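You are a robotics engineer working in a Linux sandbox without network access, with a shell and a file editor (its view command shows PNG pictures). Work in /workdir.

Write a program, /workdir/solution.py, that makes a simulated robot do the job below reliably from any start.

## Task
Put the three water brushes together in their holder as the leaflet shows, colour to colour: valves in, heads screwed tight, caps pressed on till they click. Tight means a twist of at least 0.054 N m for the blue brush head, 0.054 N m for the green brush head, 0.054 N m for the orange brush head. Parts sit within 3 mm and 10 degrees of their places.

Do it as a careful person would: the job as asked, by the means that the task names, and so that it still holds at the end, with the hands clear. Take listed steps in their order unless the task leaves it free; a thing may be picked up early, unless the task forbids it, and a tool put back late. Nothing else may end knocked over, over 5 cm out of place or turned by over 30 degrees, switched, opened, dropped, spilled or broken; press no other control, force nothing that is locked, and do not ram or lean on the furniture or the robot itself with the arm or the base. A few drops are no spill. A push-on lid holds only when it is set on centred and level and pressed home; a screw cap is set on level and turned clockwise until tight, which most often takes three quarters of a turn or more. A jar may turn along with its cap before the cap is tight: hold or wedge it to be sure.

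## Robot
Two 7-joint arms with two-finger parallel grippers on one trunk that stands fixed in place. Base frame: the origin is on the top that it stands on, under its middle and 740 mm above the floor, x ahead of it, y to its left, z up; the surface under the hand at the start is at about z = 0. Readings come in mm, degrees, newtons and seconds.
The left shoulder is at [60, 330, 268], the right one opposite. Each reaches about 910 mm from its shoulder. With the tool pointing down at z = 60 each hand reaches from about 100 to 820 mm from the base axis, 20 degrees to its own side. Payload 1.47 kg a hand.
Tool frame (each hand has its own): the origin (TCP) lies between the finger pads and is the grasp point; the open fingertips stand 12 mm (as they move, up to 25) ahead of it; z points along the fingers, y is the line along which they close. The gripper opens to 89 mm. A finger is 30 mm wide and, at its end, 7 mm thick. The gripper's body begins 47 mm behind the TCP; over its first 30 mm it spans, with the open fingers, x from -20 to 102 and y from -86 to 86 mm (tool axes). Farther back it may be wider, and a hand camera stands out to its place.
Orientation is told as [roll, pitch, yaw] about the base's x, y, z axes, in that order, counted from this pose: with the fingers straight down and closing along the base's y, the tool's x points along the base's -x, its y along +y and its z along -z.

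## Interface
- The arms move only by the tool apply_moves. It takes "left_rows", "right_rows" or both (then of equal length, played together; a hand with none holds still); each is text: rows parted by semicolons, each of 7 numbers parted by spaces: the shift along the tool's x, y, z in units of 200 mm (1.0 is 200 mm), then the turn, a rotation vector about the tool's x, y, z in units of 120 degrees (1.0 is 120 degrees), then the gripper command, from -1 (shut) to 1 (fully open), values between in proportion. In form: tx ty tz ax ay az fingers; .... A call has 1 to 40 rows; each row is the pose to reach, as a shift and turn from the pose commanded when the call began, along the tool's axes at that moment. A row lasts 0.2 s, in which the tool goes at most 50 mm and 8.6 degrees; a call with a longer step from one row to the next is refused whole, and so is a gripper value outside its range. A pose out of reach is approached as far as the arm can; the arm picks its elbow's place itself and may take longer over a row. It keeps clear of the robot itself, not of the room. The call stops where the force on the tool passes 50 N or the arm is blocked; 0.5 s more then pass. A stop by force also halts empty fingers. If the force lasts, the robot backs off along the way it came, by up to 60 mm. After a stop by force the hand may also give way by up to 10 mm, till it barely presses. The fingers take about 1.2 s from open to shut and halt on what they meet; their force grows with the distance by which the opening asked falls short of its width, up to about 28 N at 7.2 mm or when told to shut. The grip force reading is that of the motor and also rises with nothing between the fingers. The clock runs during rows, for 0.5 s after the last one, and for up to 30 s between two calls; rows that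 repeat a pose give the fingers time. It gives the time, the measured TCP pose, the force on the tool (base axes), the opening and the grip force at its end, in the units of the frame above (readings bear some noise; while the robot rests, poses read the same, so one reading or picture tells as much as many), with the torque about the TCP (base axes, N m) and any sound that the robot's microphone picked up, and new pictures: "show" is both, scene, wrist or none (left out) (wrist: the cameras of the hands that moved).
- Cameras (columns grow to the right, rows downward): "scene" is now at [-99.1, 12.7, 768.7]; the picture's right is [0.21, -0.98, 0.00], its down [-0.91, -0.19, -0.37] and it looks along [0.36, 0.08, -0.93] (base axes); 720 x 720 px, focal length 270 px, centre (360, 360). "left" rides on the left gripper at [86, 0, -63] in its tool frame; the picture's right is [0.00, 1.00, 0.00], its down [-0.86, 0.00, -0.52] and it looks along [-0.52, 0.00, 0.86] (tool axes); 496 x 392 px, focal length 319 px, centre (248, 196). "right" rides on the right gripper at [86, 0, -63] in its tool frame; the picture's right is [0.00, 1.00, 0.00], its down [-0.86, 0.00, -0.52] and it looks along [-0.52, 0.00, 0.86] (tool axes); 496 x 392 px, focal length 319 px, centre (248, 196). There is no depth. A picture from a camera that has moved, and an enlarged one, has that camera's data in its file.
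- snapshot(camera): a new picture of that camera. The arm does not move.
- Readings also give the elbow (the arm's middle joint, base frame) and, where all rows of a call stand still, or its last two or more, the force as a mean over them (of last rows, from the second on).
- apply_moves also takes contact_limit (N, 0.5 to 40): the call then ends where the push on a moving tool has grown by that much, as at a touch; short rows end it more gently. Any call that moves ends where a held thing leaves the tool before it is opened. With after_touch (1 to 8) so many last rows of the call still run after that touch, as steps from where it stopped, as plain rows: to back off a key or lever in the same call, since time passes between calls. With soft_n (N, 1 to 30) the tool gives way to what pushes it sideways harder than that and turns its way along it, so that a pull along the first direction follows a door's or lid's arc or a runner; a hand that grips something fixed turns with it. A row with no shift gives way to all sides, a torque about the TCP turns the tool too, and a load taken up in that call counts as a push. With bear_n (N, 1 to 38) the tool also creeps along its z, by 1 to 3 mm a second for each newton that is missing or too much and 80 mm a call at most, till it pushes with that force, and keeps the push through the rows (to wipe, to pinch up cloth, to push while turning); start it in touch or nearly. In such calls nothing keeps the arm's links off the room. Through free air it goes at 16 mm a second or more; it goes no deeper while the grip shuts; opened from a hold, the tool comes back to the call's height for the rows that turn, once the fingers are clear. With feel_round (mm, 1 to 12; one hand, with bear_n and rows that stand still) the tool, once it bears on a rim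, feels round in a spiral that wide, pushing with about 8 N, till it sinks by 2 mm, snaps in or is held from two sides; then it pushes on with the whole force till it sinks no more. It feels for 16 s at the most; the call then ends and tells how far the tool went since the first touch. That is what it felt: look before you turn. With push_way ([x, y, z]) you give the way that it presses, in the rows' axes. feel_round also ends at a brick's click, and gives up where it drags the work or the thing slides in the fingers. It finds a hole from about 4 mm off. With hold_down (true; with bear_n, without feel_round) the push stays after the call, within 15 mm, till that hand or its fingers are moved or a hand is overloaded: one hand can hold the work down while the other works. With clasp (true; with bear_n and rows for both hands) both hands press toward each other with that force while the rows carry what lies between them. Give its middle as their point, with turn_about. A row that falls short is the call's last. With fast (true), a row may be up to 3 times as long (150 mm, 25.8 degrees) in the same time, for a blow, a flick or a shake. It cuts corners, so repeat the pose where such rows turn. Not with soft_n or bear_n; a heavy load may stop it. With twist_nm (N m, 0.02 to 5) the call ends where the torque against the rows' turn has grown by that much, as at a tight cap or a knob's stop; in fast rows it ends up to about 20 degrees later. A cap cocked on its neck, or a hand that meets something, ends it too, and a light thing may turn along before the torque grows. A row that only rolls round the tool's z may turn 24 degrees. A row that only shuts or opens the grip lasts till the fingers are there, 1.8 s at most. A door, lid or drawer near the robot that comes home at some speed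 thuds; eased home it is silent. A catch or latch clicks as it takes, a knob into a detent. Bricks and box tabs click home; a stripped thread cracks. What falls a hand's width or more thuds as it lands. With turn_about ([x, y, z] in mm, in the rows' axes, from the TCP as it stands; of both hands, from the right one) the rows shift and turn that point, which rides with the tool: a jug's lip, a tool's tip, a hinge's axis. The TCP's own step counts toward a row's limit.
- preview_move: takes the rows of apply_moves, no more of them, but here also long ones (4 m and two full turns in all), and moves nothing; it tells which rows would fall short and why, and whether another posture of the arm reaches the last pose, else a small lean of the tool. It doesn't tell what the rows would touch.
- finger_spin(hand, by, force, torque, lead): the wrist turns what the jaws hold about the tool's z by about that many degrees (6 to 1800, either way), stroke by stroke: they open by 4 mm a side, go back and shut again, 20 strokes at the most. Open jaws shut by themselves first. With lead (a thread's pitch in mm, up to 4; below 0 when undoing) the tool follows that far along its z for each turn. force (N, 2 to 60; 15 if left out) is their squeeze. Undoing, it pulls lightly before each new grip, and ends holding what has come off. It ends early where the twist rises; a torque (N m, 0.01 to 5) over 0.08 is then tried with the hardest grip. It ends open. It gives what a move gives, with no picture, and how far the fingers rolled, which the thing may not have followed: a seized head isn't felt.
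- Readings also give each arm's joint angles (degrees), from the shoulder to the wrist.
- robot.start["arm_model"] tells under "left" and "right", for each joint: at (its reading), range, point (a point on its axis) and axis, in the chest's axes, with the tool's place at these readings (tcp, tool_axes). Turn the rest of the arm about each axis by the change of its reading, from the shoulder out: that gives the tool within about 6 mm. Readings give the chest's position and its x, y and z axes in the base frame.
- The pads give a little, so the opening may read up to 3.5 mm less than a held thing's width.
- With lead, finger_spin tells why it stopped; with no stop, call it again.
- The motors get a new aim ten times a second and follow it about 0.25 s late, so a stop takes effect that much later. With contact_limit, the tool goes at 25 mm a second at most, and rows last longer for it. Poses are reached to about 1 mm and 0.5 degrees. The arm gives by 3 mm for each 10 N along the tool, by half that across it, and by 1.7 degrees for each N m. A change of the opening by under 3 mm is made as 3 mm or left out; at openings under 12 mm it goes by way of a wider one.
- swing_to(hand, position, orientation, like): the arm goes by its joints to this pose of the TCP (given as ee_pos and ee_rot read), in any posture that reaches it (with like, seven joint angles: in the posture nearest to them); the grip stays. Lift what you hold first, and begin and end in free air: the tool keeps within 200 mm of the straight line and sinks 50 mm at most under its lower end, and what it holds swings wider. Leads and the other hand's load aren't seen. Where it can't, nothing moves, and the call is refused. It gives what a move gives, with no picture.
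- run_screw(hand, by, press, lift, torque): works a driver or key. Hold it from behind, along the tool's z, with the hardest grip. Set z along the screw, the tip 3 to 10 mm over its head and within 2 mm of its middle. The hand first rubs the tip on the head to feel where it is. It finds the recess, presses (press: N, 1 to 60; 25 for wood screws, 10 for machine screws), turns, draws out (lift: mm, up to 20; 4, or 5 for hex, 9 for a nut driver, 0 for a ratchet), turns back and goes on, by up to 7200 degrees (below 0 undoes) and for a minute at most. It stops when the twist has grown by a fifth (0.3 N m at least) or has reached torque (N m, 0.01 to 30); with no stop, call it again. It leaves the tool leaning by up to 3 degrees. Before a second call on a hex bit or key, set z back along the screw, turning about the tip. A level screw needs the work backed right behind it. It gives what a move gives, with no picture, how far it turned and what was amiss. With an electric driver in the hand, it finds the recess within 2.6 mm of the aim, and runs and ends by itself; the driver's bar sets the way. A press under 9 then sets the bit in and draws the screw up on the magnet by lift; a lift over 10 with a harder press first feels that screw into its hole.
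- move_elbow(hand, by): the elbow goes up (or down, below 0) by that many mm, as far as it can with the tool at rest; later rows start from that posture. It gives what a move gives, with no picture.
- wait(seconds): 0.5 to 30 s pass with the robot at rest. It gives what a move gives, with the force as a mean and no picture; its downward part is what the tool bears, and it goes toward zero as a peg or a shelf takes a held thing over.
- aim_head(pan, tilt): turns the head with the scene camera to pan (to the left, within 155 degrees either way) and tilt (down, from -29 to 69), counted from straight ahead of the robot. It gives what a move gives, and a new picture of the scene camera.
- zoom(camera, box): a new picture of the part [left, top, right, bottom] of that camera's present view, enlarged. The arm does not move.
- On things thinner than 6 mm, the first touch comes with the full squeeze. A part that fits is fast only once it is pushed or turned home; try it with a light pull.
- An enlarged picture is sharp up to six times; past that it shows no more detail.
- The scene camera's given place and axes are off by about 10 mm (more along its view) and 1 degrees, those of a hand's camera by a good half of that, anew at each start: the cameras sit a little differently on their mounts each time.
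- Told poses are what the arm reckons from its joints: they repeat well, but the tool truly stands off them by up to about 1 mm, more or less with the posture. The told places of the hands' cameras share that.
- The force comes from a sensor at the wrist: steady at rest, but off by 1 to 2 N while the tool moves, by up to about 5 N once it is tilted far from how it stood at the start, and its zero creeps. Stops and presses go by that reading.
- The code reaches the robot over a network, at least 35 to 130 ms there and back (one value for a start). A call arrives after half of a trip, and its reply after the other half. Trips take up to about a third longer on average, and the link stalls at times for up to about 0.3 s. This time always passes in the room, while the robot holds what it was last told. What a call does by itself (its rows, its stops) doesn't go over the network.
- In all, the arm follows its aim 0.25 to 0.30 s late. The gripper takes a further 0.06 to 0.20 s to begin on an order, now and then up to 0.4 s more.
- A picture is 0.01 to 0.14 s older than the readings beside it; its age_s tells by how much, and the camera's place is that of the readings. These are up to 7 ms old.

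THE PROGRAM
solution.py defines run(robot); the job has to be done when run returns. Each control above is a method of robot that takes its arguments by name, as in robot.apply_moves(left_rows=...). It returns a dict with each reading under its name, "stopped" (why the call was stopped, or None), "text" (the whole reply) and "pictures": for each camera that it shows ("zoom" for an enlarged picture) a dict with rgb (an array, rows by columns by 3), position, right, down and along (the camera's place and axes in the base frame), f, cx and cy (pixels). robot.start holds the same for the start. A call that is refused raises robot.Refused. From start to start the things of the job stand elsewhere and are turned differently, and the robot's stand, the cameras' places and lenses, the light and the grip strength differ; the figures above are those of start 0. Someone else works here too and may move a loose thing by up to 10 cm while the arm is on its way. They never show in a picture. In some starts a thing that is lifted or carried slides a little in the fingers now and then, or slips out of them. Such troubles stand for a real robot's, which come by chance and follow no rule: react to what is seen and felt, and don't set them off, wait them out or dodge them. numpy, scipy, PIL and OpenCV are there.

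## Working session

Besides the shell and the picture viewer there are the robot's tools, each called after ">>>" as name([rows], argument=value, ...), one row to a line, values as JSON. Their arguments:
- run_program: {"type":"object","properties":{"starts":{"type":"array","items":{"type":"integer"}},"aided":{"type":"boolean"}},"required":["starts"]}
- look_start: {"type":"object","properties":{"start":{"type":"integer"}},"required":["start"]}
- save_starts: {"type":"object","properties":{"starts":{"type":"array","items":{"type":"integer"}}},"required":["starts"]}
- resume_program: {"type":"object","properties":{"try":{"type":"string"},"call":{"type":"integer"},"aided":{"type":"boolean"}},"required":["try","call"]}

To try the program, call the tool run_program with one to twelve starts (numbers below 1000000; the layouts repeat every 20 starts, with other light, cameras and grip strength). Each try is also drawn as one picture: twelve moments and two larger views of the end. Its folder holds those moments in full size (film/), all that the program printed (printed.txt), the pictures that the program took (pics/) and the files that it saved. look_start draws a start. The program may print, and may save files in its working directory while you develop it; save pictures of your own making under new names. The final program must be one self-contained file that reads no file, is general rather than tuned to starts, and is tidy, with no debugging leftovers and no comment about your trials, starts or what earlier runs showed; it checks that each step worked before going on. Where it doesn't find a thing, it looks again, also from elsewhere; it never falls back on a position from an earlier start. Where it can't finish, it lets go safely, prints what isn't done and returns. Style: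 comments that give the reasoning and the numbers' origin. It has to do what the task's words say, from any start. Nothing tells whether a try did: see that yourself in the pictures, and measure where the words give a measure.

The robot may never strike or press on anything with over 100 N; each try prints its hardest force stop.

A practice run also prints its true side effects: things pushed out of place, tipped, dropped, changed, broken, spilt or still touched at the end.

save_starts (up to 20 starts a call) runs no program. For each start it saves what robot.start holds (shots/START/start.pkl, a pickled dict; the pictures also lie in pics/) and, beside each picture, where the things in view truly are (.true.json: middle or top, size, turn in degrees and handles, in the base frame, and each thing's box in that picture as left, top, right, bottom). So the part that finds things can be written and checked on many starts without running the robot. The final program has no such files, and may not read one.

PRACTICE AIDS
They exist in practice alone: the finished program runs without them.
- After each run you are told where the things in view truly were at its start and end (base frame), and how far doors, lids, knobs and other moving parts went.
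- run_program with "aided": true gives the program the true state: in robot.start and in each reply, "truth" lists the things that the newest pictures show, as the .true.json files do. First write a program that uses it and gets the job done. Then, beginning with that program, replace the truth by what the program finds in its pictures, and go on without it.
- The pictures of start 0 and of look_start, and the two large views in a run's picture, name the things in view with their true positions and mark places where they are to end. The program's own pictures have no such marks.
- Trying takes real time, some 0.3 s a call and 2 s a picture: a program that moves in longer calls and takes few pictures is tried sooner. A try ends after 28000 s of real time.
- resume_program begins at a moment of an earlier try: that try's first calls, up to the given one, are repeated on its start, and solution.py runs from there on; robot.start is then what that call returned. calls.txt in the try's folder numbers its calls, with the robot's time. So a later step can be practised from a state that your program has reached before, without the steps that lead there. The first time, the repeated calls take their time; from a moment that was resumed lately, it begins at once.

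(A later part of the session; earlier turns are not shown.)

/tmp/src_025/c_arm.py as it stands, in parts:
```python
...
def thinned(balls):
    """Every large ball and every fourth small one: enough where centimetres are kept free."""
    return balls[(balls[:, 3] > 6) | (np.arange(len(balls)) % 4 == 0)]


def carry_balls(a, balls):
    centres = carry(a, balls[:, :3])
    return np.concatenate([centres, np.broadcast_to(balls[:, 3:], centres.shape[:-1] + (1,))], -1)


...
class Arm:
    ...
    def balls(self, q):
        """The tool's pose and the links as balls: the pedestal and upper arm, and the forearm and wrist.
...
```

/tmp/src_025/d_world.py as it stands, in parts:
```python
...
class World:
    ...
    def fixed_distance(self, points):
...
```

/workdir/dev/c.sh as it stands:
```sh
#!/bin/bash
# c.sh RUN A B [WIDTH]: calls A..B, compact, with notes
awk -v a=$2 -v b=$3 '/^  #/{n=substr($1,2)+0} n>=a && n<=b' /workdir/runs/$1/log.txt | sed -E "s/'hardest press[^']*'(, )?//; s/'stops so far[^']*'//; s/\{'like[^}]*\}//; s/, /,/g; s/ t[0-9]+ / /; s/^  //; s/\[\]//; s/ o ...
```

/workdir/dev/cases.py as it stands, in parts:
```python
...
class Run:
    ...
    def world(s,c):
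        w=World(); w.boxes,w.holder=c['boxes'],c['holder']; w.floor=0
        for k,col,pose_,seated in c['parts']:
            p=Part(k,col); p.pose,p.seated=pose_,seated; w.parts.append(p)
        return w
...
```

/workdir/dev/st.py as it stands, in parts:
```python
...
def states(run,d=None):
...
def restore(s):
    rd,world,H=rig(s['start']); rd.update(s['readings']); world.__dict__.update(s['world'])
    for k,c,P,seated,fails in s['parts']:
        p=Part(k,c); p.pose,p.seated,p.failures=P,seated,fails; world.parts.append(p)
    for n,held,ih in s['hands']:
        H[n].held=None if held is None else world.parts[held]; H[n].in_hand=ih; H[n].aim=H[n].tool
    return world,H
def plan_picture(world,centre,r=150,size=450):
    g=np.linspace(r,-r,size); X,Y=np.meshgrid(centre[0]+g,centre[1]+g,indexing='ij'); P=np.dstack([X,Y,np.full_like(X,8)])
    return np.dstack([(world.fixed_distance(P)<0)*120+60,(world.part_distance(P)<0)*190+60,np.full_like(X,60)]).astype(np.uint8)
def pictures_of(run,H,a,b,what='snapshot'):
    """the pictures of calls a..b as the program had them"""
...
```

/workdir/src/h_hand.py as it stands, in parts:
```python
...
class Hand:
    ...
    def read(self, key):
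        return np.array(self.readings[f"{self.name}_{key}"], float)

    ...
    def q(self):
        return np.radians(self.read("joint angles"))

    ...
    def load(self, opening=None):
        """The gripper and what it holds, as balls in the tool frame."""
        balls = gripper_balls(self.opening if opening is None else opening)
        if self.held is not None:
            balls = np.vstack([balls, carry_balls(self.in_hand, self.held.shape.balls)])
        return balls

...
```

```bash
cd /workdir; export OMP_NUM_THREADS=1; grep -E "^  #59[01] " runs/025_start37/log.txt | sed 's/.*contact_limit//' | cut -c1-500; cat > dev/t38.py <<'EOF'
exec(open('/workdir/dev/st.py').read())
s=[s for s in states('025_start37')][-1]; print(s['call'],s['what']); world,H=restore(s); print(world.walls)
pictures_of('025_start37',H,0,0)
f=open('/workdir/runs/025_start37/calls.pkl','rb')
for n in range(592):
    c=pickle.load(f)
    if n==0: print([t for t in c[2]['truth'] if 'leaflet' in t['name']])
    if isinstance(c[2],dict): H['left'].readings.update({k:v for k,v in c[2].items() if k!='pictures'})
    if n in(588,590,591):
        h=H['left']; t,up,lo=h.arm.balls(h.q[None]); b=np.vstack([lo[0],carry_balls(t[0],thinned(h.load()))]); d=world.fixed_distance(b[:,:3])-b[:,3]
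        k=np.argsort(d)[:4]; print(n,[(int(i),b[i].round().tolist(),round(d[i])) for i in k])
print(c[2]['text'][:600])
im=plan_picture(world,(500,200),r=250,size=500); cv2.imwrite('/workdir/pics/m.png',im)
EOF
python dev/t38.py | cut -c1-700; dev/c.sh 025_start39 606 617 170 | grep -v "swing\|zoom"
```

```text
  #590 t1101 apply_ l [476.8, 381.9, 57.7] [-0.2, 37.0, -47.0] F [0.0, -0.7, -1.1] Tz -0.04 w 31.6 q [33, 30, -30, 114, -11, 67, 142]   
': 5} stopped in row 9 (left hand): the arm was blocked; the commanded pose is now the measured one ['the left wrist leant on something, up to 15 N', 'stops so far: 1']
414 route
[732. 534.]
[{'name': 'water brush leaflet', 'centre': [582.0, 82.0, 133.0], 'size': [420.0, 193.0, 265.0], 'yaw': -88.0, 'tilt': 0, 'foot_top_z': [0.0, 265.0]}]
588 [(14, [581.0, 268.0, 282.0, 44.0], 22), (12, [503.0, 242.0, 302.0, 47.0], 27), (15, [562.0, 288.0, 247.0, 44.0], 29), (46, [534.0, 298.0, 214.0, 42.0], 29)]
590 [(14, [581.0, 271.0, 259.0, 44.0], 16), (12, [503.0, 246.0, 278.0, 47.0], 18), (46, [535.0, 300.0, 189.0, 42.0], 22), (50, [546.0, 308.0, 123.0, 24.0], 22)]
591 [(14, [580.0, 272.0, 241.0, 44.0], 10), (12, [503.0, 246.0, 260.0, 47.0], 12), (50, [546.0, 308.0, 104.0, 24.0], 16), (46, [534.0, 300.0, 171.0, 42.0], 16)]
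t: 1103.2
left_ee_pos: [476.5, 381.5, 38.1]
left_ee_rot: [-0.2, 36.8, -47.0]
left_contact_force: [0.0, -0.3, -0.8]
left_torque: [0.09, 0.04, -0.01]
left_grip_width: 31.6
left_grasp_force: 0.0
left_joint angles: [32.3, 32.2, -29.8, 114.4, -10.2, 64.8, 142.4]
left_elbow: [238.8, 247.9, 491.9]
right_ee_pos: [309.8, -340.0, 480.3]
right_ee_rot: [0.2, 0.2, 179.9]
right_contact_force: [-0.6, -0.3, 0.2]
right_torque: [0.04, -0.09, -0.02]
right_grip_width: 34.4
right_grasp_force: 0.1
right_joint angles: [-1.5, -34.6, -0.3, 105.0, -0.4, 109.5, -1.8]
right_elbow: [-63.1, -327.0, 539.1]
left joints allow
#606 apply_ l [195.4,29.6,78.4] [-19.0,36.8,-144.2] F [0.6,0.5,-0.3] Tz 0.04 w 88.9 q [41,19,41,127,-32,79,144] 
#608 apply_ l [171.2,50.1,87.4] [-19.0,36.8,-144.2] F [0.6,0.6,-0.2] Tz 0.04 w 88.9 q [41,14,43,132,-28,78,144] 
#610 apply_ l [177.0,44.9,85.6] [-19.0,36.9,-144.2] F [0.8,0.8,0.0] Tz 0.04 w 88.9 q [41,15,42,131,-29,78,144] 
* look blue head support=[0.81] moved=[-2.32,0.17,-0.46] turned=[1.11,2.38,0.0]
#611 apply_ l [177.2,44.7,85.7] [-19.0,36.9,-144.2] F [0.7,0.7,-0.4] Tz 0.04 w 32.5 q [41,15,42,131,-29,78,144] 
#612 apply_ l [173.0,50.4,59.9] [-18.0,34.4,-142.6] F [0.5,0.4,0.0] Tz 0.03 w 32.5 q [40,16,42,134,-29,72,146] 
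#613 apply_ l [168.6,54.6,37.4] [-18.0,34.4,-142.6] F [0.7,0.4,-0.1] Tz 0.05 w 32.5 q [41,20,40,135,-32,70,149] {'contact_limit': 5} 
#614 apply_ l [168.0,54.6,33.4] [-17.9,34.4,-142.6] F [0.2,0.4,0.6] Tz 0.02 w 32.5 q [42,20,40,135,-32,70,150] {'contact_limit': 5} row 6 (left hand): the force on the to
#615 apply_ l [178.0,45.5,83.9] [-17.9,34.4,-142.6] F [0.8,0.6,-0.2] Tz 0.04 w 32.5 q [40,13,42,133,-27,75,143] 
```

View /workdir/runs/025_start37/film.png

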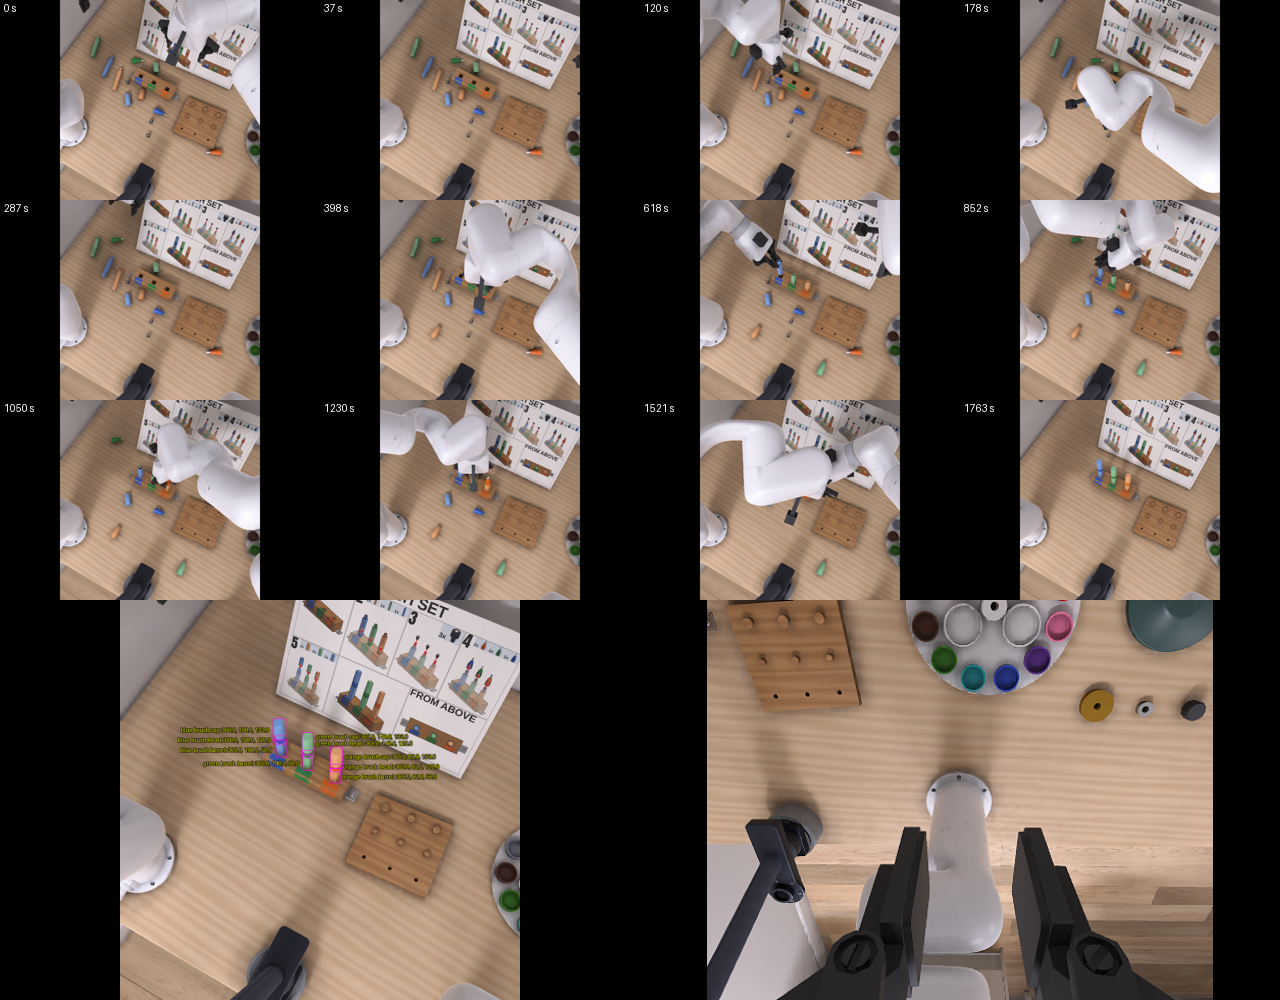

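```bash
cd /workdir && ls && wc -l src/*
```

```text
__pycache__
build.sh
dev
pics
runs
shots
solution.py
src
start0
    17 src/a_head.py
    77 src/b_geom.py
   138 src/c_arm.py
    85 src/d_world.py
    94 src/e_shapes.py
   250 src/f_picture.py
   197 src/g_see.py
   343 src/h_hand.py
   239 src/i_plan.py
   175 src/j_scout.py
   452 src/k_job.py
  2067 total
```

```bash
cd /workdir && cat src/a_head.py src/b_geom.py src/c_arm.py
```

```text
"""Put three water brushes together in their holder: barrels, valves, heads, caps.

The hand cameras map the table and find the parts. Each part is looked at again just before it is
gripped and once more in the fingers, is set in by feel, and is checked before the next one is begun.
Lengths are in mm and angles in degrees (joint angles in radians); a pose is a 4 x 4 matrix.
"""
import collections
import contextlib
import copy
import functools
import itertools

import cv2
import numpy as np
from scipy import ndimage
from scipy.spatial.transform import Rotation


# ---------------------------------------------------------------------------------------------------
# Geometry
# ---------------------------------------------------------------------------------------------------

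UP = np.array([0.0, 0.0, 1.0])
TOOL_DOWN = np.diag([-1.0, 1.0, -1.0])  # the tool's axes at roll = pitch = yaw = 0


class Setback(Exception):
    """A step did not work, but may work if it is tried afresh."""


class Refusal(Setback):
    """The robot would not do as it was told, and has not moved."""


class DeadEnd(Setback):
    """No clear way to a pose or a posture was found."""


def unit(v):
    v = np.asarray(v, float)
    return v / np.linalg.norm(v, axis=-1, keepdims=True)


def pose(axes=np.eye(3), origin=(0, 0, 0)):
    result = np.eye(4)
    result[:3, :3], result[:3, 3] = axes, origin
    return result


def shift(x=0.0, y=0.0, z=0.0):
    return pose(origin=(x, y, z))


def turn(x=0.0, y=0.0, z=0.0):
    """The pose that turns by this rotation vector."""
    return pose(Rotation.from_rotvec([x, y, z], degrees=True).as_matrix())


def frame(origin, z, x):
    """The pose with this z axis whose x axis comes nearest to x."""
    y = unit(np.cross(z, x))
    return pose(np.column_stack([np.cross(y, unit(z)), y, unit(z)]), origin)


def inverse(a):
    return np.linalg.inv(a)


def carry(a, points):
    """The points of frame a (or of a stack of frames), told in the frame that a is told in."""
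    return np.asarray(points, float) @ np.swapaxes(a[..., :3, :3], -1, -2) + a[..., None, :3, 3]


def rotation_vector(a):
    return Rotation.from_matrix(a[:3, :3]).as_rotvec(degrees=True)


def heading(degrees):
    return np.array([np.cos(np.radians(degrees)), np.sin(np.radians(degrees)), 0.0])


def direction(azimuth, rise):
    return heading(azimuth) * np.cos(np.radians(rise)) + UP * np.sin(np.radians(rise))


def tilt_of(a):
    """How far the z axis of a pose leans from straight up."""
    return np.degrees(np.arccos(np.clip(a[2, 2], -1, 1)))


def corner_distance(excess):
    """Signed distance from a box or a cylinder, given how far the points lie beyond each of its faces."""
    return np.linalg.norm(np.maximum(excess, 0), axis=-1) + np.minimum(excess.max(-1), 0)


# ---------------------------------------------------------------------------------------------------
# The robot's shape and kinematics
# ---------------------------------------------------------------------------------------------------

FULL_OPENING = 89.0
PAD_HALF_WIDTH, PAD_LENGTH, PAD_CORNER = 15.5, 40.0, 3.0  # measured in pictures of the fingers
CAMERA_MOUNT = frame((86, 0, -63), (-0.5171, 0, 0.8559), (0, 1, 0))  # in the tool frame, as specified
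CAMERA_SPREAD = 196 / 319  # half the height of its picture over its focal length


def fingertip(opening):
    """How far the fingertips stand ahead of the TCP: they swing on 55 mm links from 12 (open) to 25."""
    return np.sqrt(55 ** 2 - (opening / 2 - 8.95) ** 2) - 30.04


def gripper_balls(opening):
    """The gripper as rows of (x, y, z, radius) in the tool frame, measured in pictures of it.

    The fingers are drawn tightly, since they have to pass between things; the rest has 3 to 5 mm to spare.
    """
    y, tip = opening / 2, fingertip(opening)
    finger = [(x, y + 3.5, tip - 3.5, 3.5) for x in np.linspace(-12, 12, 7)]
    finger += [(x, y + 3.5, tip - z, 3.5) for x in (-12, 12) for z in np.linspace(8, 36.5, 7)]
    finger += [(x, y + 8, tip - z, 5.5) for x in (-3.5, 3.5) for z in (14, 22, 30, 38)]
    finger += [(0, v, z, 11) for v, z in np.linspace((y + 8, tip - 46), (47 + 0.35 * opening, -49), 4)]
    body = [(0, v, z, 30) for v in (-28, 0, 28) for z in (-73, -100)]
    body += [(0, v, z, 42) for v in (-14, 14) for z in (-132, -165)]
    body += [(-42, 0, -95, 24), (-42, 0, -113, 24), (55, 0, -100, 24), (86, 0, -78, 23), (92, 0, -90, 23)]
    return np.vstack([finger, np.multiply(finger, (1, -1, 1, 1)), body])


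def finger_boxes(opening):
    """The pads and the fingers' backs as (pose, half sizes) in the tool frame, with half a mm to spare."""
    y, tip = opening / 2, fingertip(opening)
    return [(shift(0, side * (y + out), tip - back), half) for side in (-1, 1)
            for out, back, half in ((3.5, 20, (16, 4, 20.5)), (10, 29, (9, 4, 19)))]


def thinned(balls):
    """Every large ball and every fourth small one: enough where centimetres are kept free."""
    return balls[(balls[:, 3] > 6) | (np.arange(len(balls)) % 4 == 0)]


def carry_balls(a, balls):
    centres = carry(a, balls[:, :3])
    return np.concatenate([centres, np.broadcast_to(balls[:, 3:], centres.shape[:-1] + (1,))], -1)


def gap_between(a, b):
    """The least gap between two sets of balls, for each entry of a stack."""
    apart = np.linalg.norm(a[..., :, None, :3] - b[..., None, :, :3], axis=-1)
    return (apart - a[..., :, None, 3] - b[..., None, :, 3]).min((-1, -2))


class Arm:
    """Kinematics of one arm from the robot's own model; most methods work on a stack of postures."""

    def __init__(self, start, name):
        model = start["arm_model"][name]
        chest = pose(np.transpose(start["chest axes"]), start["chest position"])
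        self.zero, self.limits = np.radians(model["at"]), np.radians(model["range"])
        self.points = carry(chest, model["point"])
        self.axes = unit(np.array(model["axis"]) @ chest[:3, :3].T)
        self.tool = chest @ frame(model["tcp"], model["tool_axes"][2], model["tool_axes"][0])
        self.shoulder = self.points[0]
        # The arm is kept from reaching round behind the mast, from leaning far back and from stretching.
        self.ease = self.limits.copy()
        self.ease[0], self.ease[1, 0], self.ease[3, 0] = np.radians((-112, 112)), np.radians(-66), np.radians(36)

    def forward(self, q):
        """The tool's pose, and a point on each joint's axis with that axis."""
        rot, move = np.tile(np.eye(3), (len(q), 1, 1)), np.zeros((len(q), 3))
        points, axes = [], []
        for point, axis, angle in zip(self.points, self.axes, (q - self.zero).T[:, :, None, None]):
            points.append(rot @ point + move)
            axes.append(rot @ axis)
            k = np.cross(np.eye(3), axis)
            rot = rot @ (np.eye(3) + np.sin(angle) * k + (1 - np.cos(angle)) * (k @ k))
            move = points[-1] - rot @ point
        chain = np.tile(np.eye(4), (len(q), 1, 1))
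        chain[:, :3, :3], chain[:, :3, 3] = rot, move
        return chain @ self.tool, np.stack(points, 1), np.stack(axes, 1)

    def tool_at(self, q):
        return self.forward(q[None])[0][0]

    def solve(self, goal, q, rounds=40):
        """Damped least squares from the postures q to a pose: the postures, and which of them reach it."""
        lever = 200.0  # a radian of turn counts like this many mm
        for _ in range(rounds):
            tool, points, axes = self.forward(q)
            twist = np.cross(tool[:, :3, :3], goal[..., :3, :3], axis=-2).sum(-1) / 2
            error = np.hstack([(goal[..., :3, 3] - tool[:, :3, 3]) / lever, twist])
            jac = np.concatenate([np.cross(axes, tool[:, None, :3, 3] - points) / lever, axes], 2)
            normal = jac.transpose(0, 2, 1) @ jac + 1e-3 * np.eye(6)
            step = (jac @ np.linalg.solve(normal, error[..., None]))[..., 0]
            step /= np.maximum(1, np.abs(step).max(1, keepdims=True) / 0.4)
            q = np.clip(q + step, *self.limits.T)
        miss = np.abs(tool - goal)[:, :3] * (lever, lever, lever, 1)
        return q, miss.max((1, 2)) < 1.0

    def seeds(self, goal):
        """Elbow-up postures that face the goal, with the elbow swung out and the wrist rolled by steps."""
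        way = goal[:3, 3] - 200 * goal[:3, 2] - self.shoulder
        facing = np.degrees(np.arctan2(way[1], way[0])) * self.axes[0, 2]
        return np.radians([(facing - swing, -20, swing, 115, 0, 75, roll)
                           for swing in (-70, -35, 0, 35, 70) for roll in (-130, 0, 130)])

    def strain(self, q):
        """How awkward postures are; infinite within 8 degrees of a limit, where the arm leaves its path."""
        room = np.degrees(np.minimum(q - self.ease[:, 0], self.ease[:, 1] - q))
        cost = (np.maximum(0, 1 - room / 30) ** 2).sum(1) * 4
        cost += np.maximum(0, 1 - np.abs(q[:, 5]) / 0.6) ** 2 * 3  # the wrist is singular when straight
        cost += 0.3 * q[:, 2] ** 2 + 0.15 * q[:, 4] ** 2
        return np.where(room.min(1) < 8, np.inf, cost)

    def balls(self, q):
        """The tool's pose and the links as balls: the pedestal and upper arm, and the forearm and wrist.

        The joint housings stand out sideways; they are drawn on both sides, which leaves some to spare.
        """
        tool, points, axes = self.forward(q)
        shoulder, bend, elbow, wrist = points[:, 1], points[:, 2], points[:, 3], points[:, 5]
        forearm = wrist + 190 * unit(axes[:, 4] * ((elbow - wrist) * axes[:, 4]).sum(1, keepdims=True))
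        knuckle = tool[:, :3, 3] - 247 * tool[:, :3, 2]
        upper = [(shoulder * (1, 1, 0) + z * UP, 66) for z in (0, 60, 120, 180)]
        upper += [(shoulder + (bend - shoulder) * t + side * (1 - t) * axes[:, 1], 60)
                  for t in (0, 0.25, 0.5, 0.75) for side in (-40, 40)] + [(bend, 58)]
        lower = [(elbow + (forearm - elbow) * t + side * (1 - t) * axes[:, 3], 54)
                 for t in (0, 0.35, 0.7) for side in (-50, 50)]
        lower += [(forearm + (wrist - forearm) * t + side * t * axes[:, 5], 47)
                  for t in (0, 0.33, 0.67, 1) for side in (-35, 35)]
        lower += [(knuckle + z * tool[:, :3, 2], 44) for z in (-5, 40)]
        upper, lower = (np.stack([np.column_stack([c, np.full(len(q), r)]) for c, r in links], 1)
                        for links in (upper, lower))
        return tool, upper, lower
```

```bash
cd /workdir && cat src/d_world.py src/e_shapes.py src/g_see.py
```

```text
# ---------------------------------------------------------------------------------------------------
# What is in the way
# ---------------------------------------------------------------------------------------------------

MAP_CORNER, MAP_CELL, MAP_SHAPE = np.array([-20.0, -400.0]), 2.0, (380, 520)
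TALLEST = 280.0  # of the things on the table: a leaflet's easel, with 15 mm to spare
ARM_GAP = 45.0  # the robot itself halts an arm where the models of the two are about 32 mm apart
NO_SCREENS = ([], np.zeros((0, 4)))


class World:
    """The obstacles, as signed distances."""

    def __init__(self):
        # Till the table is mapped the hands stay at the height at which they start, above all on it.
        self.floor, self.walls = 270.0, np.array([600.0, 484.0])
        self.bare, self.clutter = None, None  # maps: where the table is bare, and the distance from clutter
        # Boxes are (pose, half sizes). The head's mast stands between the arms: foot, foot plate and pole.
        self.boxes = {"foot": (shift(), (48, 48, 75)), "plate": (shift(-15, 0, 88), (85, 30, 22)),
                      "pole": (shift(-45), (75, 38, 900))}
        # Right of the map lies another job, with an easel of its own.
        self.boxes["next job"] = (shift(y=MAP_CORNER[1] - 1030), (1000, 1000, TALLEST))
        self.pedestals, self.parts, self.holder, self.arm_gap = [], [], None, ARM_GAP

    def box_distance(self, points):
        return np.min([corner_distance(np.abs((points - place[:3, 3]) @ place[:3, :3]) - half)
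                       for place, half in self.boxes.values()], 0)

    def part_distance(self, points, without=None):
        return np.min([np.full(points.shape[:-1], np.inf)] + [
            part.distance(points) for part in self.parts if part is not without and part.pose is not None], 0)

    def ground(self, places):
        """The height of what a thing would lie on at these places: the table, the board or the holder."""
        heights = np.zeros(places.shape[:-1])
        for place, half in (self.boxes[name] for name in ("board", "holder") if name in self.boxes):
            heights[(np.abs((places - place[:2, 3]) @ place[:2, :2]) < half[:2]).all(-1)] = 2 * half[2]
        return heights

    def fixed_distance(self, points):
        gaps = [(self.walls - points[..., :2]).min(-1), self.box_distance(points)]
        gaps += [np.maximum(np.linalg.norm(points[..., :2] - p[:2], axis=-1) - 64, points[..., 2] - 20)
                 for p in self.pedestals]  # the flanges on which the arms stand
        if self.clutter is not None:
            # What is not known more exactly is taken to be as bad as the leaflet's easel on top of the
            # palette: 40 mm straight up from its outline, then rising at 68 degrees.
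            cells = np.moveaxis((points[..., :2] - MAP_CORNER) / MAP_CELL, -1, 0)
            side = ndimage.map_coordinates(self.clutter, cells, order=1, mode="nearest") - 3
            height = points[..., 2]
            gaps.append(np.max([side, 0.927 * side + 0.375 * (height - 40), height - TALLEST], 0))
        return np.min(gaps, 0)

    def distance(self, points, without=None, floor=True):
        gaps = np.minimum(self.fixed_distance(points), self.part_distance(points, without))
        return np.minimum(gaps, points[..., 2] - self.floor) if floor else gaps

    def clearance(self, balls, without=None):
        return (self.distance(balls[..., :3], without) - balls[..., 3]).min(-1)

    def brush(self, colour):
        return [part for part in self.parts if part.seated and part.colour == colour]

    def blocked(self, points, eye, screens, without=()):
        """Which points are hidden from an eye by a fixed box, a seated part, or screens: (boxes, balls)."""
        boxes = [box for name, box in self.boxes.items() if name in ("foot", "plate", "pole", "holder", "board")]
        boxes += [(part.pose @ shift(z=part.shape.length / 2), part.shape.bounds(0)[-1] * (1, 1, 0.5))
                  for part in self.parts if part.seated and part not in without]
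        places, halves = (np.array(column) for column in zip(*boxes, *screens[0]))
        rays = points + 3 * unit(eye - points) - eye  # a point on a box's own face is not hidden by it
        first, way = (eye - places[:, None, :3, 3]) @ places[:, :3, :3], rays @ places[:, :3, :3] + 1e-9
        middle, reach = -first / way, halves[:, None] / np.abs(way)
        in_box = np.maximum((middle - reach).max(-1), 0) < np.minimum((middle + reach).min(-1), 1)
        centres, radii = screens[1][:, :3] - eye, screens[1][:, 3:]
        along, square = centres @ rays.T, (rays ** 2).sum(1)
        share = np.clip(along / square, 0, 1)
        in_ball = (centres ** 2).sum(1)[:, None] - 2 * share * along + share ** 2 * square < radii ** 2
        return in_box.any(0) | in_ball.any(0)

    def hidden(self, points, picture, without=()):
        return self.blocked(points, picture.camera[:3, 3], picture.screens, without)

    def seat(self, part):
        """Where a part belongs, with the x axis of the holder."""
        return self.holder @ shift(0, (COLOURS.index(part.colour) - 1) * SOCKET_PITCH, part.shape.seat - SOCKET_DEPTH)

# ---------------------------------------------------------------------------------------------------
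# The things of the job (sizes measured in enlarged pictures)
# ---------------------------------------------------------------------------------------------------

COLOURS = ("orange", "green", "blue")  # the sockets in the order of the holder's y axis
HOLDER_HALF, SOCKET_PITCH, SOCKET_DEPTH = np.array([25.5, 87.5, 19.75]), 58.0, 32.0
BOARD_HALF, PEG_PITCH, PEG_TOP = np.array([75.0, 80.0, 7.0]), 52.0, 23.0


def ring(radius, z, square=False):
    """Points round a circle, or round a square of this half width whose corners are rounded to 2 mm."""
    angles = (np.arange(32) + 0.5) * np.pi / 16
    ways = np.column_stack([np.cos(angles), np.sin(angles)])
    return np.column_stack([np.sign(ways) * (radius - 2) + 2 * ways if square else radius * ways, np.full(32, z)])


def box_corners(half):
    return np.array(list(itertools.product((-1, 1), repeat=3))) * half


class Shape:
    """A part, with z along its axis from the end that goes in first, as convex pieces of one colour.

    A piece is a list of (z, radius). A mark is a flat disc on top: (colour, z, radius).
    """

    def __init__(self, colour, profiles, grip, seat, sinks, stands, square=False, mark=None, bristles=0.0, droop=0.0):
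        self.colour, self.square = colour, square
        self.pieces = [(colour, np.vstack([ring(r, z, square and k == 0) for z, r in profile]))
                       for k, profile in enumerate(profiles)]
        self.mark = mark and (mark[0], ring(mark[2], mark[1]))
        self.grip = grip  # the stretch of the axis over which the part has its full, even width
        self.seat, self.sinks = seat, sinks  # how high it sits over the socket's floor, and how deep it goes in
        self.mouth = (seat + sinks) * UP  # where its lower end is as it begins to go in
        self.stands = stands  # the ways up in which it can stand
        self.droop = droop  # how far the axis dips when the part lies on the table
        self.profile = np.vstack(profiles).astype(float)
        self.length, self.radius = self.profile.max(0) + (bristles, 0)
        self.rest_height = self.radius - self.length / 2 * np.sin(np.radians(droop))  # of its middle, lying
        self.balls = np.array([(0, 0, z, self.radius_at(z)) for z in np.linspace(4, self.length - 4, 9)])

    def bounds(self, margin, low=0.0, high=np.inf):
        """The corners of a box round a stretch of the part."""
        high = min(high, self.length)
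        return box_corners(np.add((self.radius, self.radius, (high - low) / 2), margin)) + (low + high) / 2 * UP

    def skin(self, low, high):
        """Points all over a stretch of the part."""
        return np.vstack([ring(self.radius_at(z), z)[::4] for z in np.linspace(low, min(high, self.profile[-1, 0]), 6)])

    def radius_at(self, z):
        return np.interp(z, *self.profile.T)


def shape_of(kind, colour):
    if kind == "barrel":
        return Shape("pale " + colour, [[(0, 5.6), (2, 7.5), (83, 7.5), (84.6, 6.5)], [(84.6, 6), (96.5, 5.9)]],
                     grip=(2, 83), seat=0, sinks=SOCKET_DEPTH, stands=(1,), square=True)
    if kind == "valve":
        return Shape("black", [[(0, 2.5), (0.6, 3), (9.8, 3)], [(9.8, 5.95), (17, 5.95), (18, 5)]],
                     grip=(10, 17), seat=86.7, sinks=9.8, stands=(1, -1), mark=("white", 18, 3))
    if kind == "head":
        return Shape("deep " + colour, [[(0, 10), (17.3, 9.85)], [(17.3, 8.05), (27.6, 8.05), (38.8, 3.3)]],
                     grip=(0, 17), seat=84.6, sinks=20, stands=(1,), bristles=16.2, droop=8)
    # A cap's way in is counted from the tip of the head's cone; the bristles pass with 5 mm of play.
    return Shape("pale " + colour, [[(0, 10.2), (12, 10.25), (42, 9.8), (45, 8.1)]],
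                 grip=(0, 42), seat=102.4, sinks=22, stands=(1, -1))


class Part:
    def __init__(self, kind, colour):
        self.kind, self.colour, self.shape = kind, colour, shape_of(kind, colour)
        self.pose = None  # None while it is not known where it is
        self.seated, self.clicked = False, False
        self.failures, self.decoys = 0, []  # decoys: places where it seemed to be, but could not be had

    def __str__(self):
        return f"valve of the {self.colour} brush" if self.kind == "valve" else f"{self.colour} {self.kind}"

    @property
    def middle(self):
        return carry(self.pose, [(0, 0, self.shape.length / 2)])[0]

    @property
    def yaw(self):
        return np.degrees(np.arctan2(self.pose[1, 2], self.pose[0, 2]))

    def distance(self, points):
        local = (points - self.pose[:3, 3]) @ self.pose[:3, :3]
        z, half = local[..., 2], self.shape.length / 2
        out = np.abs(local[..., :2]).max(-1) if self.shape.square else np.linalg.norm(local[..., :2], axis=-1)
        return corner_distance(np.stack([out - self.shape.radius_at(z), np.abs(z - half) - half], -1))


# ---------------------------------------------------------------------------------------------------
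# Finding things on the table
# ---------------------------------------------------------------------------------------------------

MAP_POINTS = MAP_CORNER + MAP_CELL * np.moveaxis(np.indices(MAP_SHAPE), 0, -1)
# The holder's frame lies in its top, at the middle socket, with the colour patches on the -x side.
PATCHES = [("deep " + colour, box_corners((6.5, 16, 0)) + (-17.5, (k - 1) * SOCKET_PITCH, 0))
           for k, colour in enumerate(COLOURS)]
BOARD = [("pale orange", box_corners(BOARD_HALF))]


def outline_of(pieces, mark=None):
    def outline(place, picture):
        found = silhouette(pieces, place, picture)
        if mark is not None and unit(picture.camera[:3, 3] - carry(place, mark[1])[0]) @ place[:3, 2] > 0.4:
            found += silhouette([mark], place, picture)
        return found
    return outline


class PlanView:
    """Wide pictures laid on a surface over the map, given by its heights."""

    def __init__(self, pictures, heights, world):
        self.points = np.dstack([MAP_POINTS, np.broadcast_to(heights, MAP_SHAPE)])
        self.views = []
        for picture in pictures:
            pixels = picture.project(self.points).astype(np.float32)
            shown = picture.inside(pixels)
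            hidden = shown[2::4, 2::4].copy()  # every fourth cell is enough to find what is hidden
            hidden[hidden] = world.hidden(self.points[2::4, 2::4][hidden], picture)
            hidden = cv2.resize(hidden.astype(np.uint8), MAP_SHAPE[::-1], interpolation=cv2.INTER_NEAREST)
            self.views.append((picture, pixels, shown & (cv2.dilate(hidden, disc(2)) == 0)))
        self.count = np.sum([shown for _, _, shown in self.views], 0)

    def each(self, colour):
        return [picture.sample(picture.likeness[colour], pixels) * shown for picture, pixels, shown in self.views]

    def mean(self, colour):
        return (np.sum(self.each(colour), 0) / (self.count + 0.3)).astype(np.float32)


def best_match(pieces, maps, yaws):
    """Where the pieces, seen from above, are most filled with their colours and least surrounded by them.

    Gives each cell's best score, up to 1, and the yaw that has it.
    """
    size = int(max(np.linalg.norm(corners[:, :2], axis=1).max() for _, corners in pieces) / MAP_CELL) + 6
    scores = []
    for yaw in yaws:
        parts = []
        for colour in maps:
            inner = np.zeros((2 * size + 1,) * 2, np.uint8)
            for corners in (corners for name, corners in pieces if name == colour):
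                cells = carry(turn(z=yaw), corners)[:, 1::-1] / MAP_CELL + size
                cv2.fillConvexPoly(inner, cv2.convexHull(np.round(cells * 16).astype(np.int32)), 1, shift=4)
            around = cv2.dilate(inner, disc(8 / MAP_CELL)) - cv2.dilate(inner, disc(2 / MAP_CELL))
            parts.append(cv2.filter2D(maps[colour], -1, inner / inner.sum() - around / around.sum()))
        scores.append(np.min(parts, 0))
    return np.max(scores, 0), np.asarray(yaws)[np.argmax(scores, 0)]


def find_fixture(pieces, height, pictures, world, yaws):
    """The pose of a large thing that stands level, or None."""
    view = PlanView(pictures, height, world)
    score, yaw = best_match(pieces, {colour: view.mean(colour) for colour, _ in pieces}, yaws)
    cell = np.unravel_index(score.argmax(), MAP_SHAPE)
    start = shift(*MAP_POINTS[cell], height) @ turn(z=yaw[cell])
    place, support = fit(outline_of(pieces), start, pictures, (6, 6, 0.5, 0.1, 0.1, 4), (7, 5, 3, 2), world.hidden)
    return place if score.max() > 0.25 and support > 0.3 else None


def add_holder(world, place):
    world.holder = place
    world.boxes["holder"] = (place @ shift(z=-HOLDER_HALF[2]), HOLDER_HALF)
    for side in (-1, 1):  # the metal tabs by which it is bolted down, and their bolts
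        foot = place @ shift(0, side * (HOLDER_HALF[1] + 10), -2 * HOLDER_HALF[2])
        world.boxes[f"tab {side}"], world.boxes[f"bolt {side}"] = (foot, (11, 10, 2.5)), (foot, (4, 4, 6))


def add_board(world, place, pictures):
    """The peg board has a row of holes, a row of thin pegs and a row of thick ones."""
    def darkness(side):
        holes = carry(place, [(side * PEG_PITCH, k * PEG_PITCH, BOARD_HALF[2]) for k in (-1, 0, 1)])[None]
        return sum((p.sample(p.rgb, p.project(holes)).sum(-1) * p.inside(p.project(holes))).sum() for p in pictures)

    world.boxes["board"] = (place, BOARD_HALF)
    for row, k in itertools.product((0, max((-1, 1), key=darkness)), (-1, 0, 1)):
        peg = place @ shift(row * PEG_PITCH, k * PEG_PITCH, -BOARD_HALF[2])
        world.boxes[f"peg {abs(row)} {k}"] = (peg, (6.5, 6.5, PEG_TOP) if row else (5, 5, PEG_TOP))


def map_table(world, pictures):
    """Where the pictures show bare table; it ends at the walls."""
    bare = np.any([cv2.blur(value, (3, 3)) > 0.6 for value in PlanView(pictures, 0, world).each("table")], 0)
    labels, _ = ndimage.label(cv2.morphologyEx(bare.astype(np.uint8), cv2.MORPH_OPEN, disc(6 / MAP_CELL)))
    world.bare = labels == np.bincount(labels[labels > 0]).argmax()
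    for axis in (0, 1):
        world.walls[axis] = MAP_CORNER[axis] + MAP_CELL * np.flatnonzero(world.bare.sum(1 - axis) > 15).max() - 6
    world.floor = 0.0
    map_clutter(world)


def map_clutter(world):
    """Whatever is neither bare table nor known is clutter, unless it is as small as a loose part."""
    points = np.dstack([MAP_POINTS, np.full(MAP_SHAPE, 8.0)])
    known = world.bare | (world.box_distance(points) < 25) | (world.part_distance(points) < 5)
    for pedestal in world.pedestals:
        known |= np.linalg.norm(MAP_POINTS - pedestal[:2], axis=-1) < 90
    clutter = cv2.morphologyEx((~known).astype(np.uint8), cv2.MORPH_OPEN, disc(26 / MAP_CELL))
    clutter = cv2.dilate(clutter, disc(16 / MAP_CELL)).astype(bool) & ~known  # gives back the rounded corners
    world.bare |= known & (world.part_distance(points) < 5)
    world.clutter = MAP_CELL * (ndimage.distance_transform_edt(~clutter) - ndimage.distance_transform_edt(clutter))


def resting_poses(shape, foot, yaws):
    """How a part may rest over this point of the ground: lying (a head on its base and tip), or standing."""
    axes = [heading(yaw) - UP * np.sin(np.radians(shape.droop)) for yaw in yaws]
    lying = [frame(foot + UP * shape.rest_height, axis, UP) for axis in axes]
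    standing = [frame(foot + UP * shape.length / 2, way * UP, heading(yaws[0])) for way in shape.stands]
    return [place @ shift(z=-shape.length / 2) for place in lying + standing]


class Search:
    """Looks for parts in wide pictures, on the table and on top of the peg board and the holder."""

    def __init__(self, pictures, world):
        self.pictures, self.world = pictures, world
        self.ground = world.ground(MAP_POINTS)
        self.low, self.high = (PlanView(pictures, self.ground + z, world) for z in (8, 18))
        # A part that lies close by clutter is at first taken for a piece of it, so its fringe counts half.
        fringe = (world.clutter > -18) & (world.clutter < 5) & ((world.walls - MAP_POINTS).min(-1) > 5)
        self.open = np.maximum(world.fixed_distance(self.low.points) > 1, 0.5 * fringe).astype(np.float32)

    def spots(self, part):
        """Where there is something of the part's colour and size: (score, foot, yaw), the best first."""
        shape, found = part.shape, []
        lying = resting_poses(shape, np.zeros(3), [0])[0]
        cues = [([(colour, carry(lying, corners)) for colour, corners in shape.pieces], self.low, 1.0)]
        if shape.mark:  # upright, upside down or lying; dark specks are many, so the white dot counts most
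            cues = [([("dot", ring(4, 0))], self.high, 1.0), ([("black", ring(4.5, 0))], self.low, 0.8),
                    (cues[0][0], self.low, 0.7)]
        others = np.minimum(*(self.world.part_distance(view.points, part) for view in (self.low, self.high)))
        odds = self.open * (others > 3)
        # The bolts of the arms' flanges look like valves, and what has deceived before may do so again.
        for place, radius in [(pedestal, 80) for pedestal in self.world.pedestals] + [(p, 15) for p in part.decoys]:
            odds[np.linalg.norm(MAP_POINTS - place[:2], axis=-1) < radius] *= 0.6
        for pieces, view, weight in cues:
            colour = pieces[0][0]
            score, yaw = best_match(pieces, {colour: view.mean(colour) * (self.open > 0)}, range(0, 360, 10))
            score *= weight * odds
            for _ in range(5):
                cell = np.unravel_index(score.argmax(), MAP_SHAPE)
                found.append((score[cell], np.r_[MAP_POINTS[cell], self.ground[cell]], yaw[cell]))
                score[np.linalg.norm(MAP_POINTS - MAP_POINTS[cell], axis=-1) < 5 + shape.length / 3] = 0
        found.sort(key=lambda spot: -spot[0])
        return [spot for k, spot in enumerate(found)
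                if spot[0] > 0.1 and all(np.linalg.norm(spot[1] - better[1]) > 8 for better in found[:k])]


def fit_part(part, start, pictures, hidden, spread, reaches, slack=0.7):
    """Fit a part that may be off by spread = (mm level, mm in height, degrees)."""
    shape, (level, height, lean) = part.shape, spread
    moves = np.where(np.abs(start[2, :3]) > 0.7, height, level)
    return fit(outline_of(shape.pieces, shape.mark), start, pictures,
               (*moves, lean, lean, lean / 3 if shape.square else 1e-3), reaches, hidden, shape.length / 2, slack)


def likeliest(part, fits):
    # From above a valve's outline fits as well upside down, but upright it accounts for the dot too.
    return max(fits, key=lambda found: found[1] + (0.04 * found[0][2, 2] if part.shape.mark else 0))


def best_pose(part, foot, yaw, pictures, world, slack=0.7):
    """Try every way in which the part may rest there: the pose that fits best, and its support."""
    yaws = yaw + np.arange(0, 360, 60 if part.kind == "valve" else 180)
    pictures = [p for p in pictures if p.inside(p.project(foot))]
    fits = [fit_part(part, start, pictures, world.hidden, (4, 2, 10), (6, 4, 2.5, 1.5, 1, 0.7), slack)
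            for start in resting_poses(part.shape, foot, yaws)]
    return likeliest(part, fits)


def bedded(shape, place, world):
    """A fitted pose set right by the rule that things rest on something, mostly in a usual way."""
    middle, axis = carry(place, [(0, 0, shape.length / 2)])[0], place[:3, 2]
    usual = max(resting_poses(shape, middle * (1, 1, 0), [np.degrees(np.arctan2(axis[1], axis[0]))]),
                key=lambda option: option[:3, 2] @ axis)
    if usual[:3, 2] @ axis > np.cos(np.radians(5)):
        place = pose(usual[:3, :3], middle) @ shift(z=-shape.length / 2)
    if not shape.square and abs(axis[2]) < 0.9:
        place = frame(place[:3, 3], place[:3, 2], UP)
    along = np.linspace(0, shape.length, 25)
    under = carry(place, along[:, None] * UP)
    gaps = under[:, 2] - shape.radius_at(along) * np.sqrt(1.001 - place[2, 2] ** 2) - world.ground(under[:, :2])
    gap = gaps[gaps > -6].min(initial=6)
    return shift(z=-gap if gap < 3.5 else 0) @ place
```

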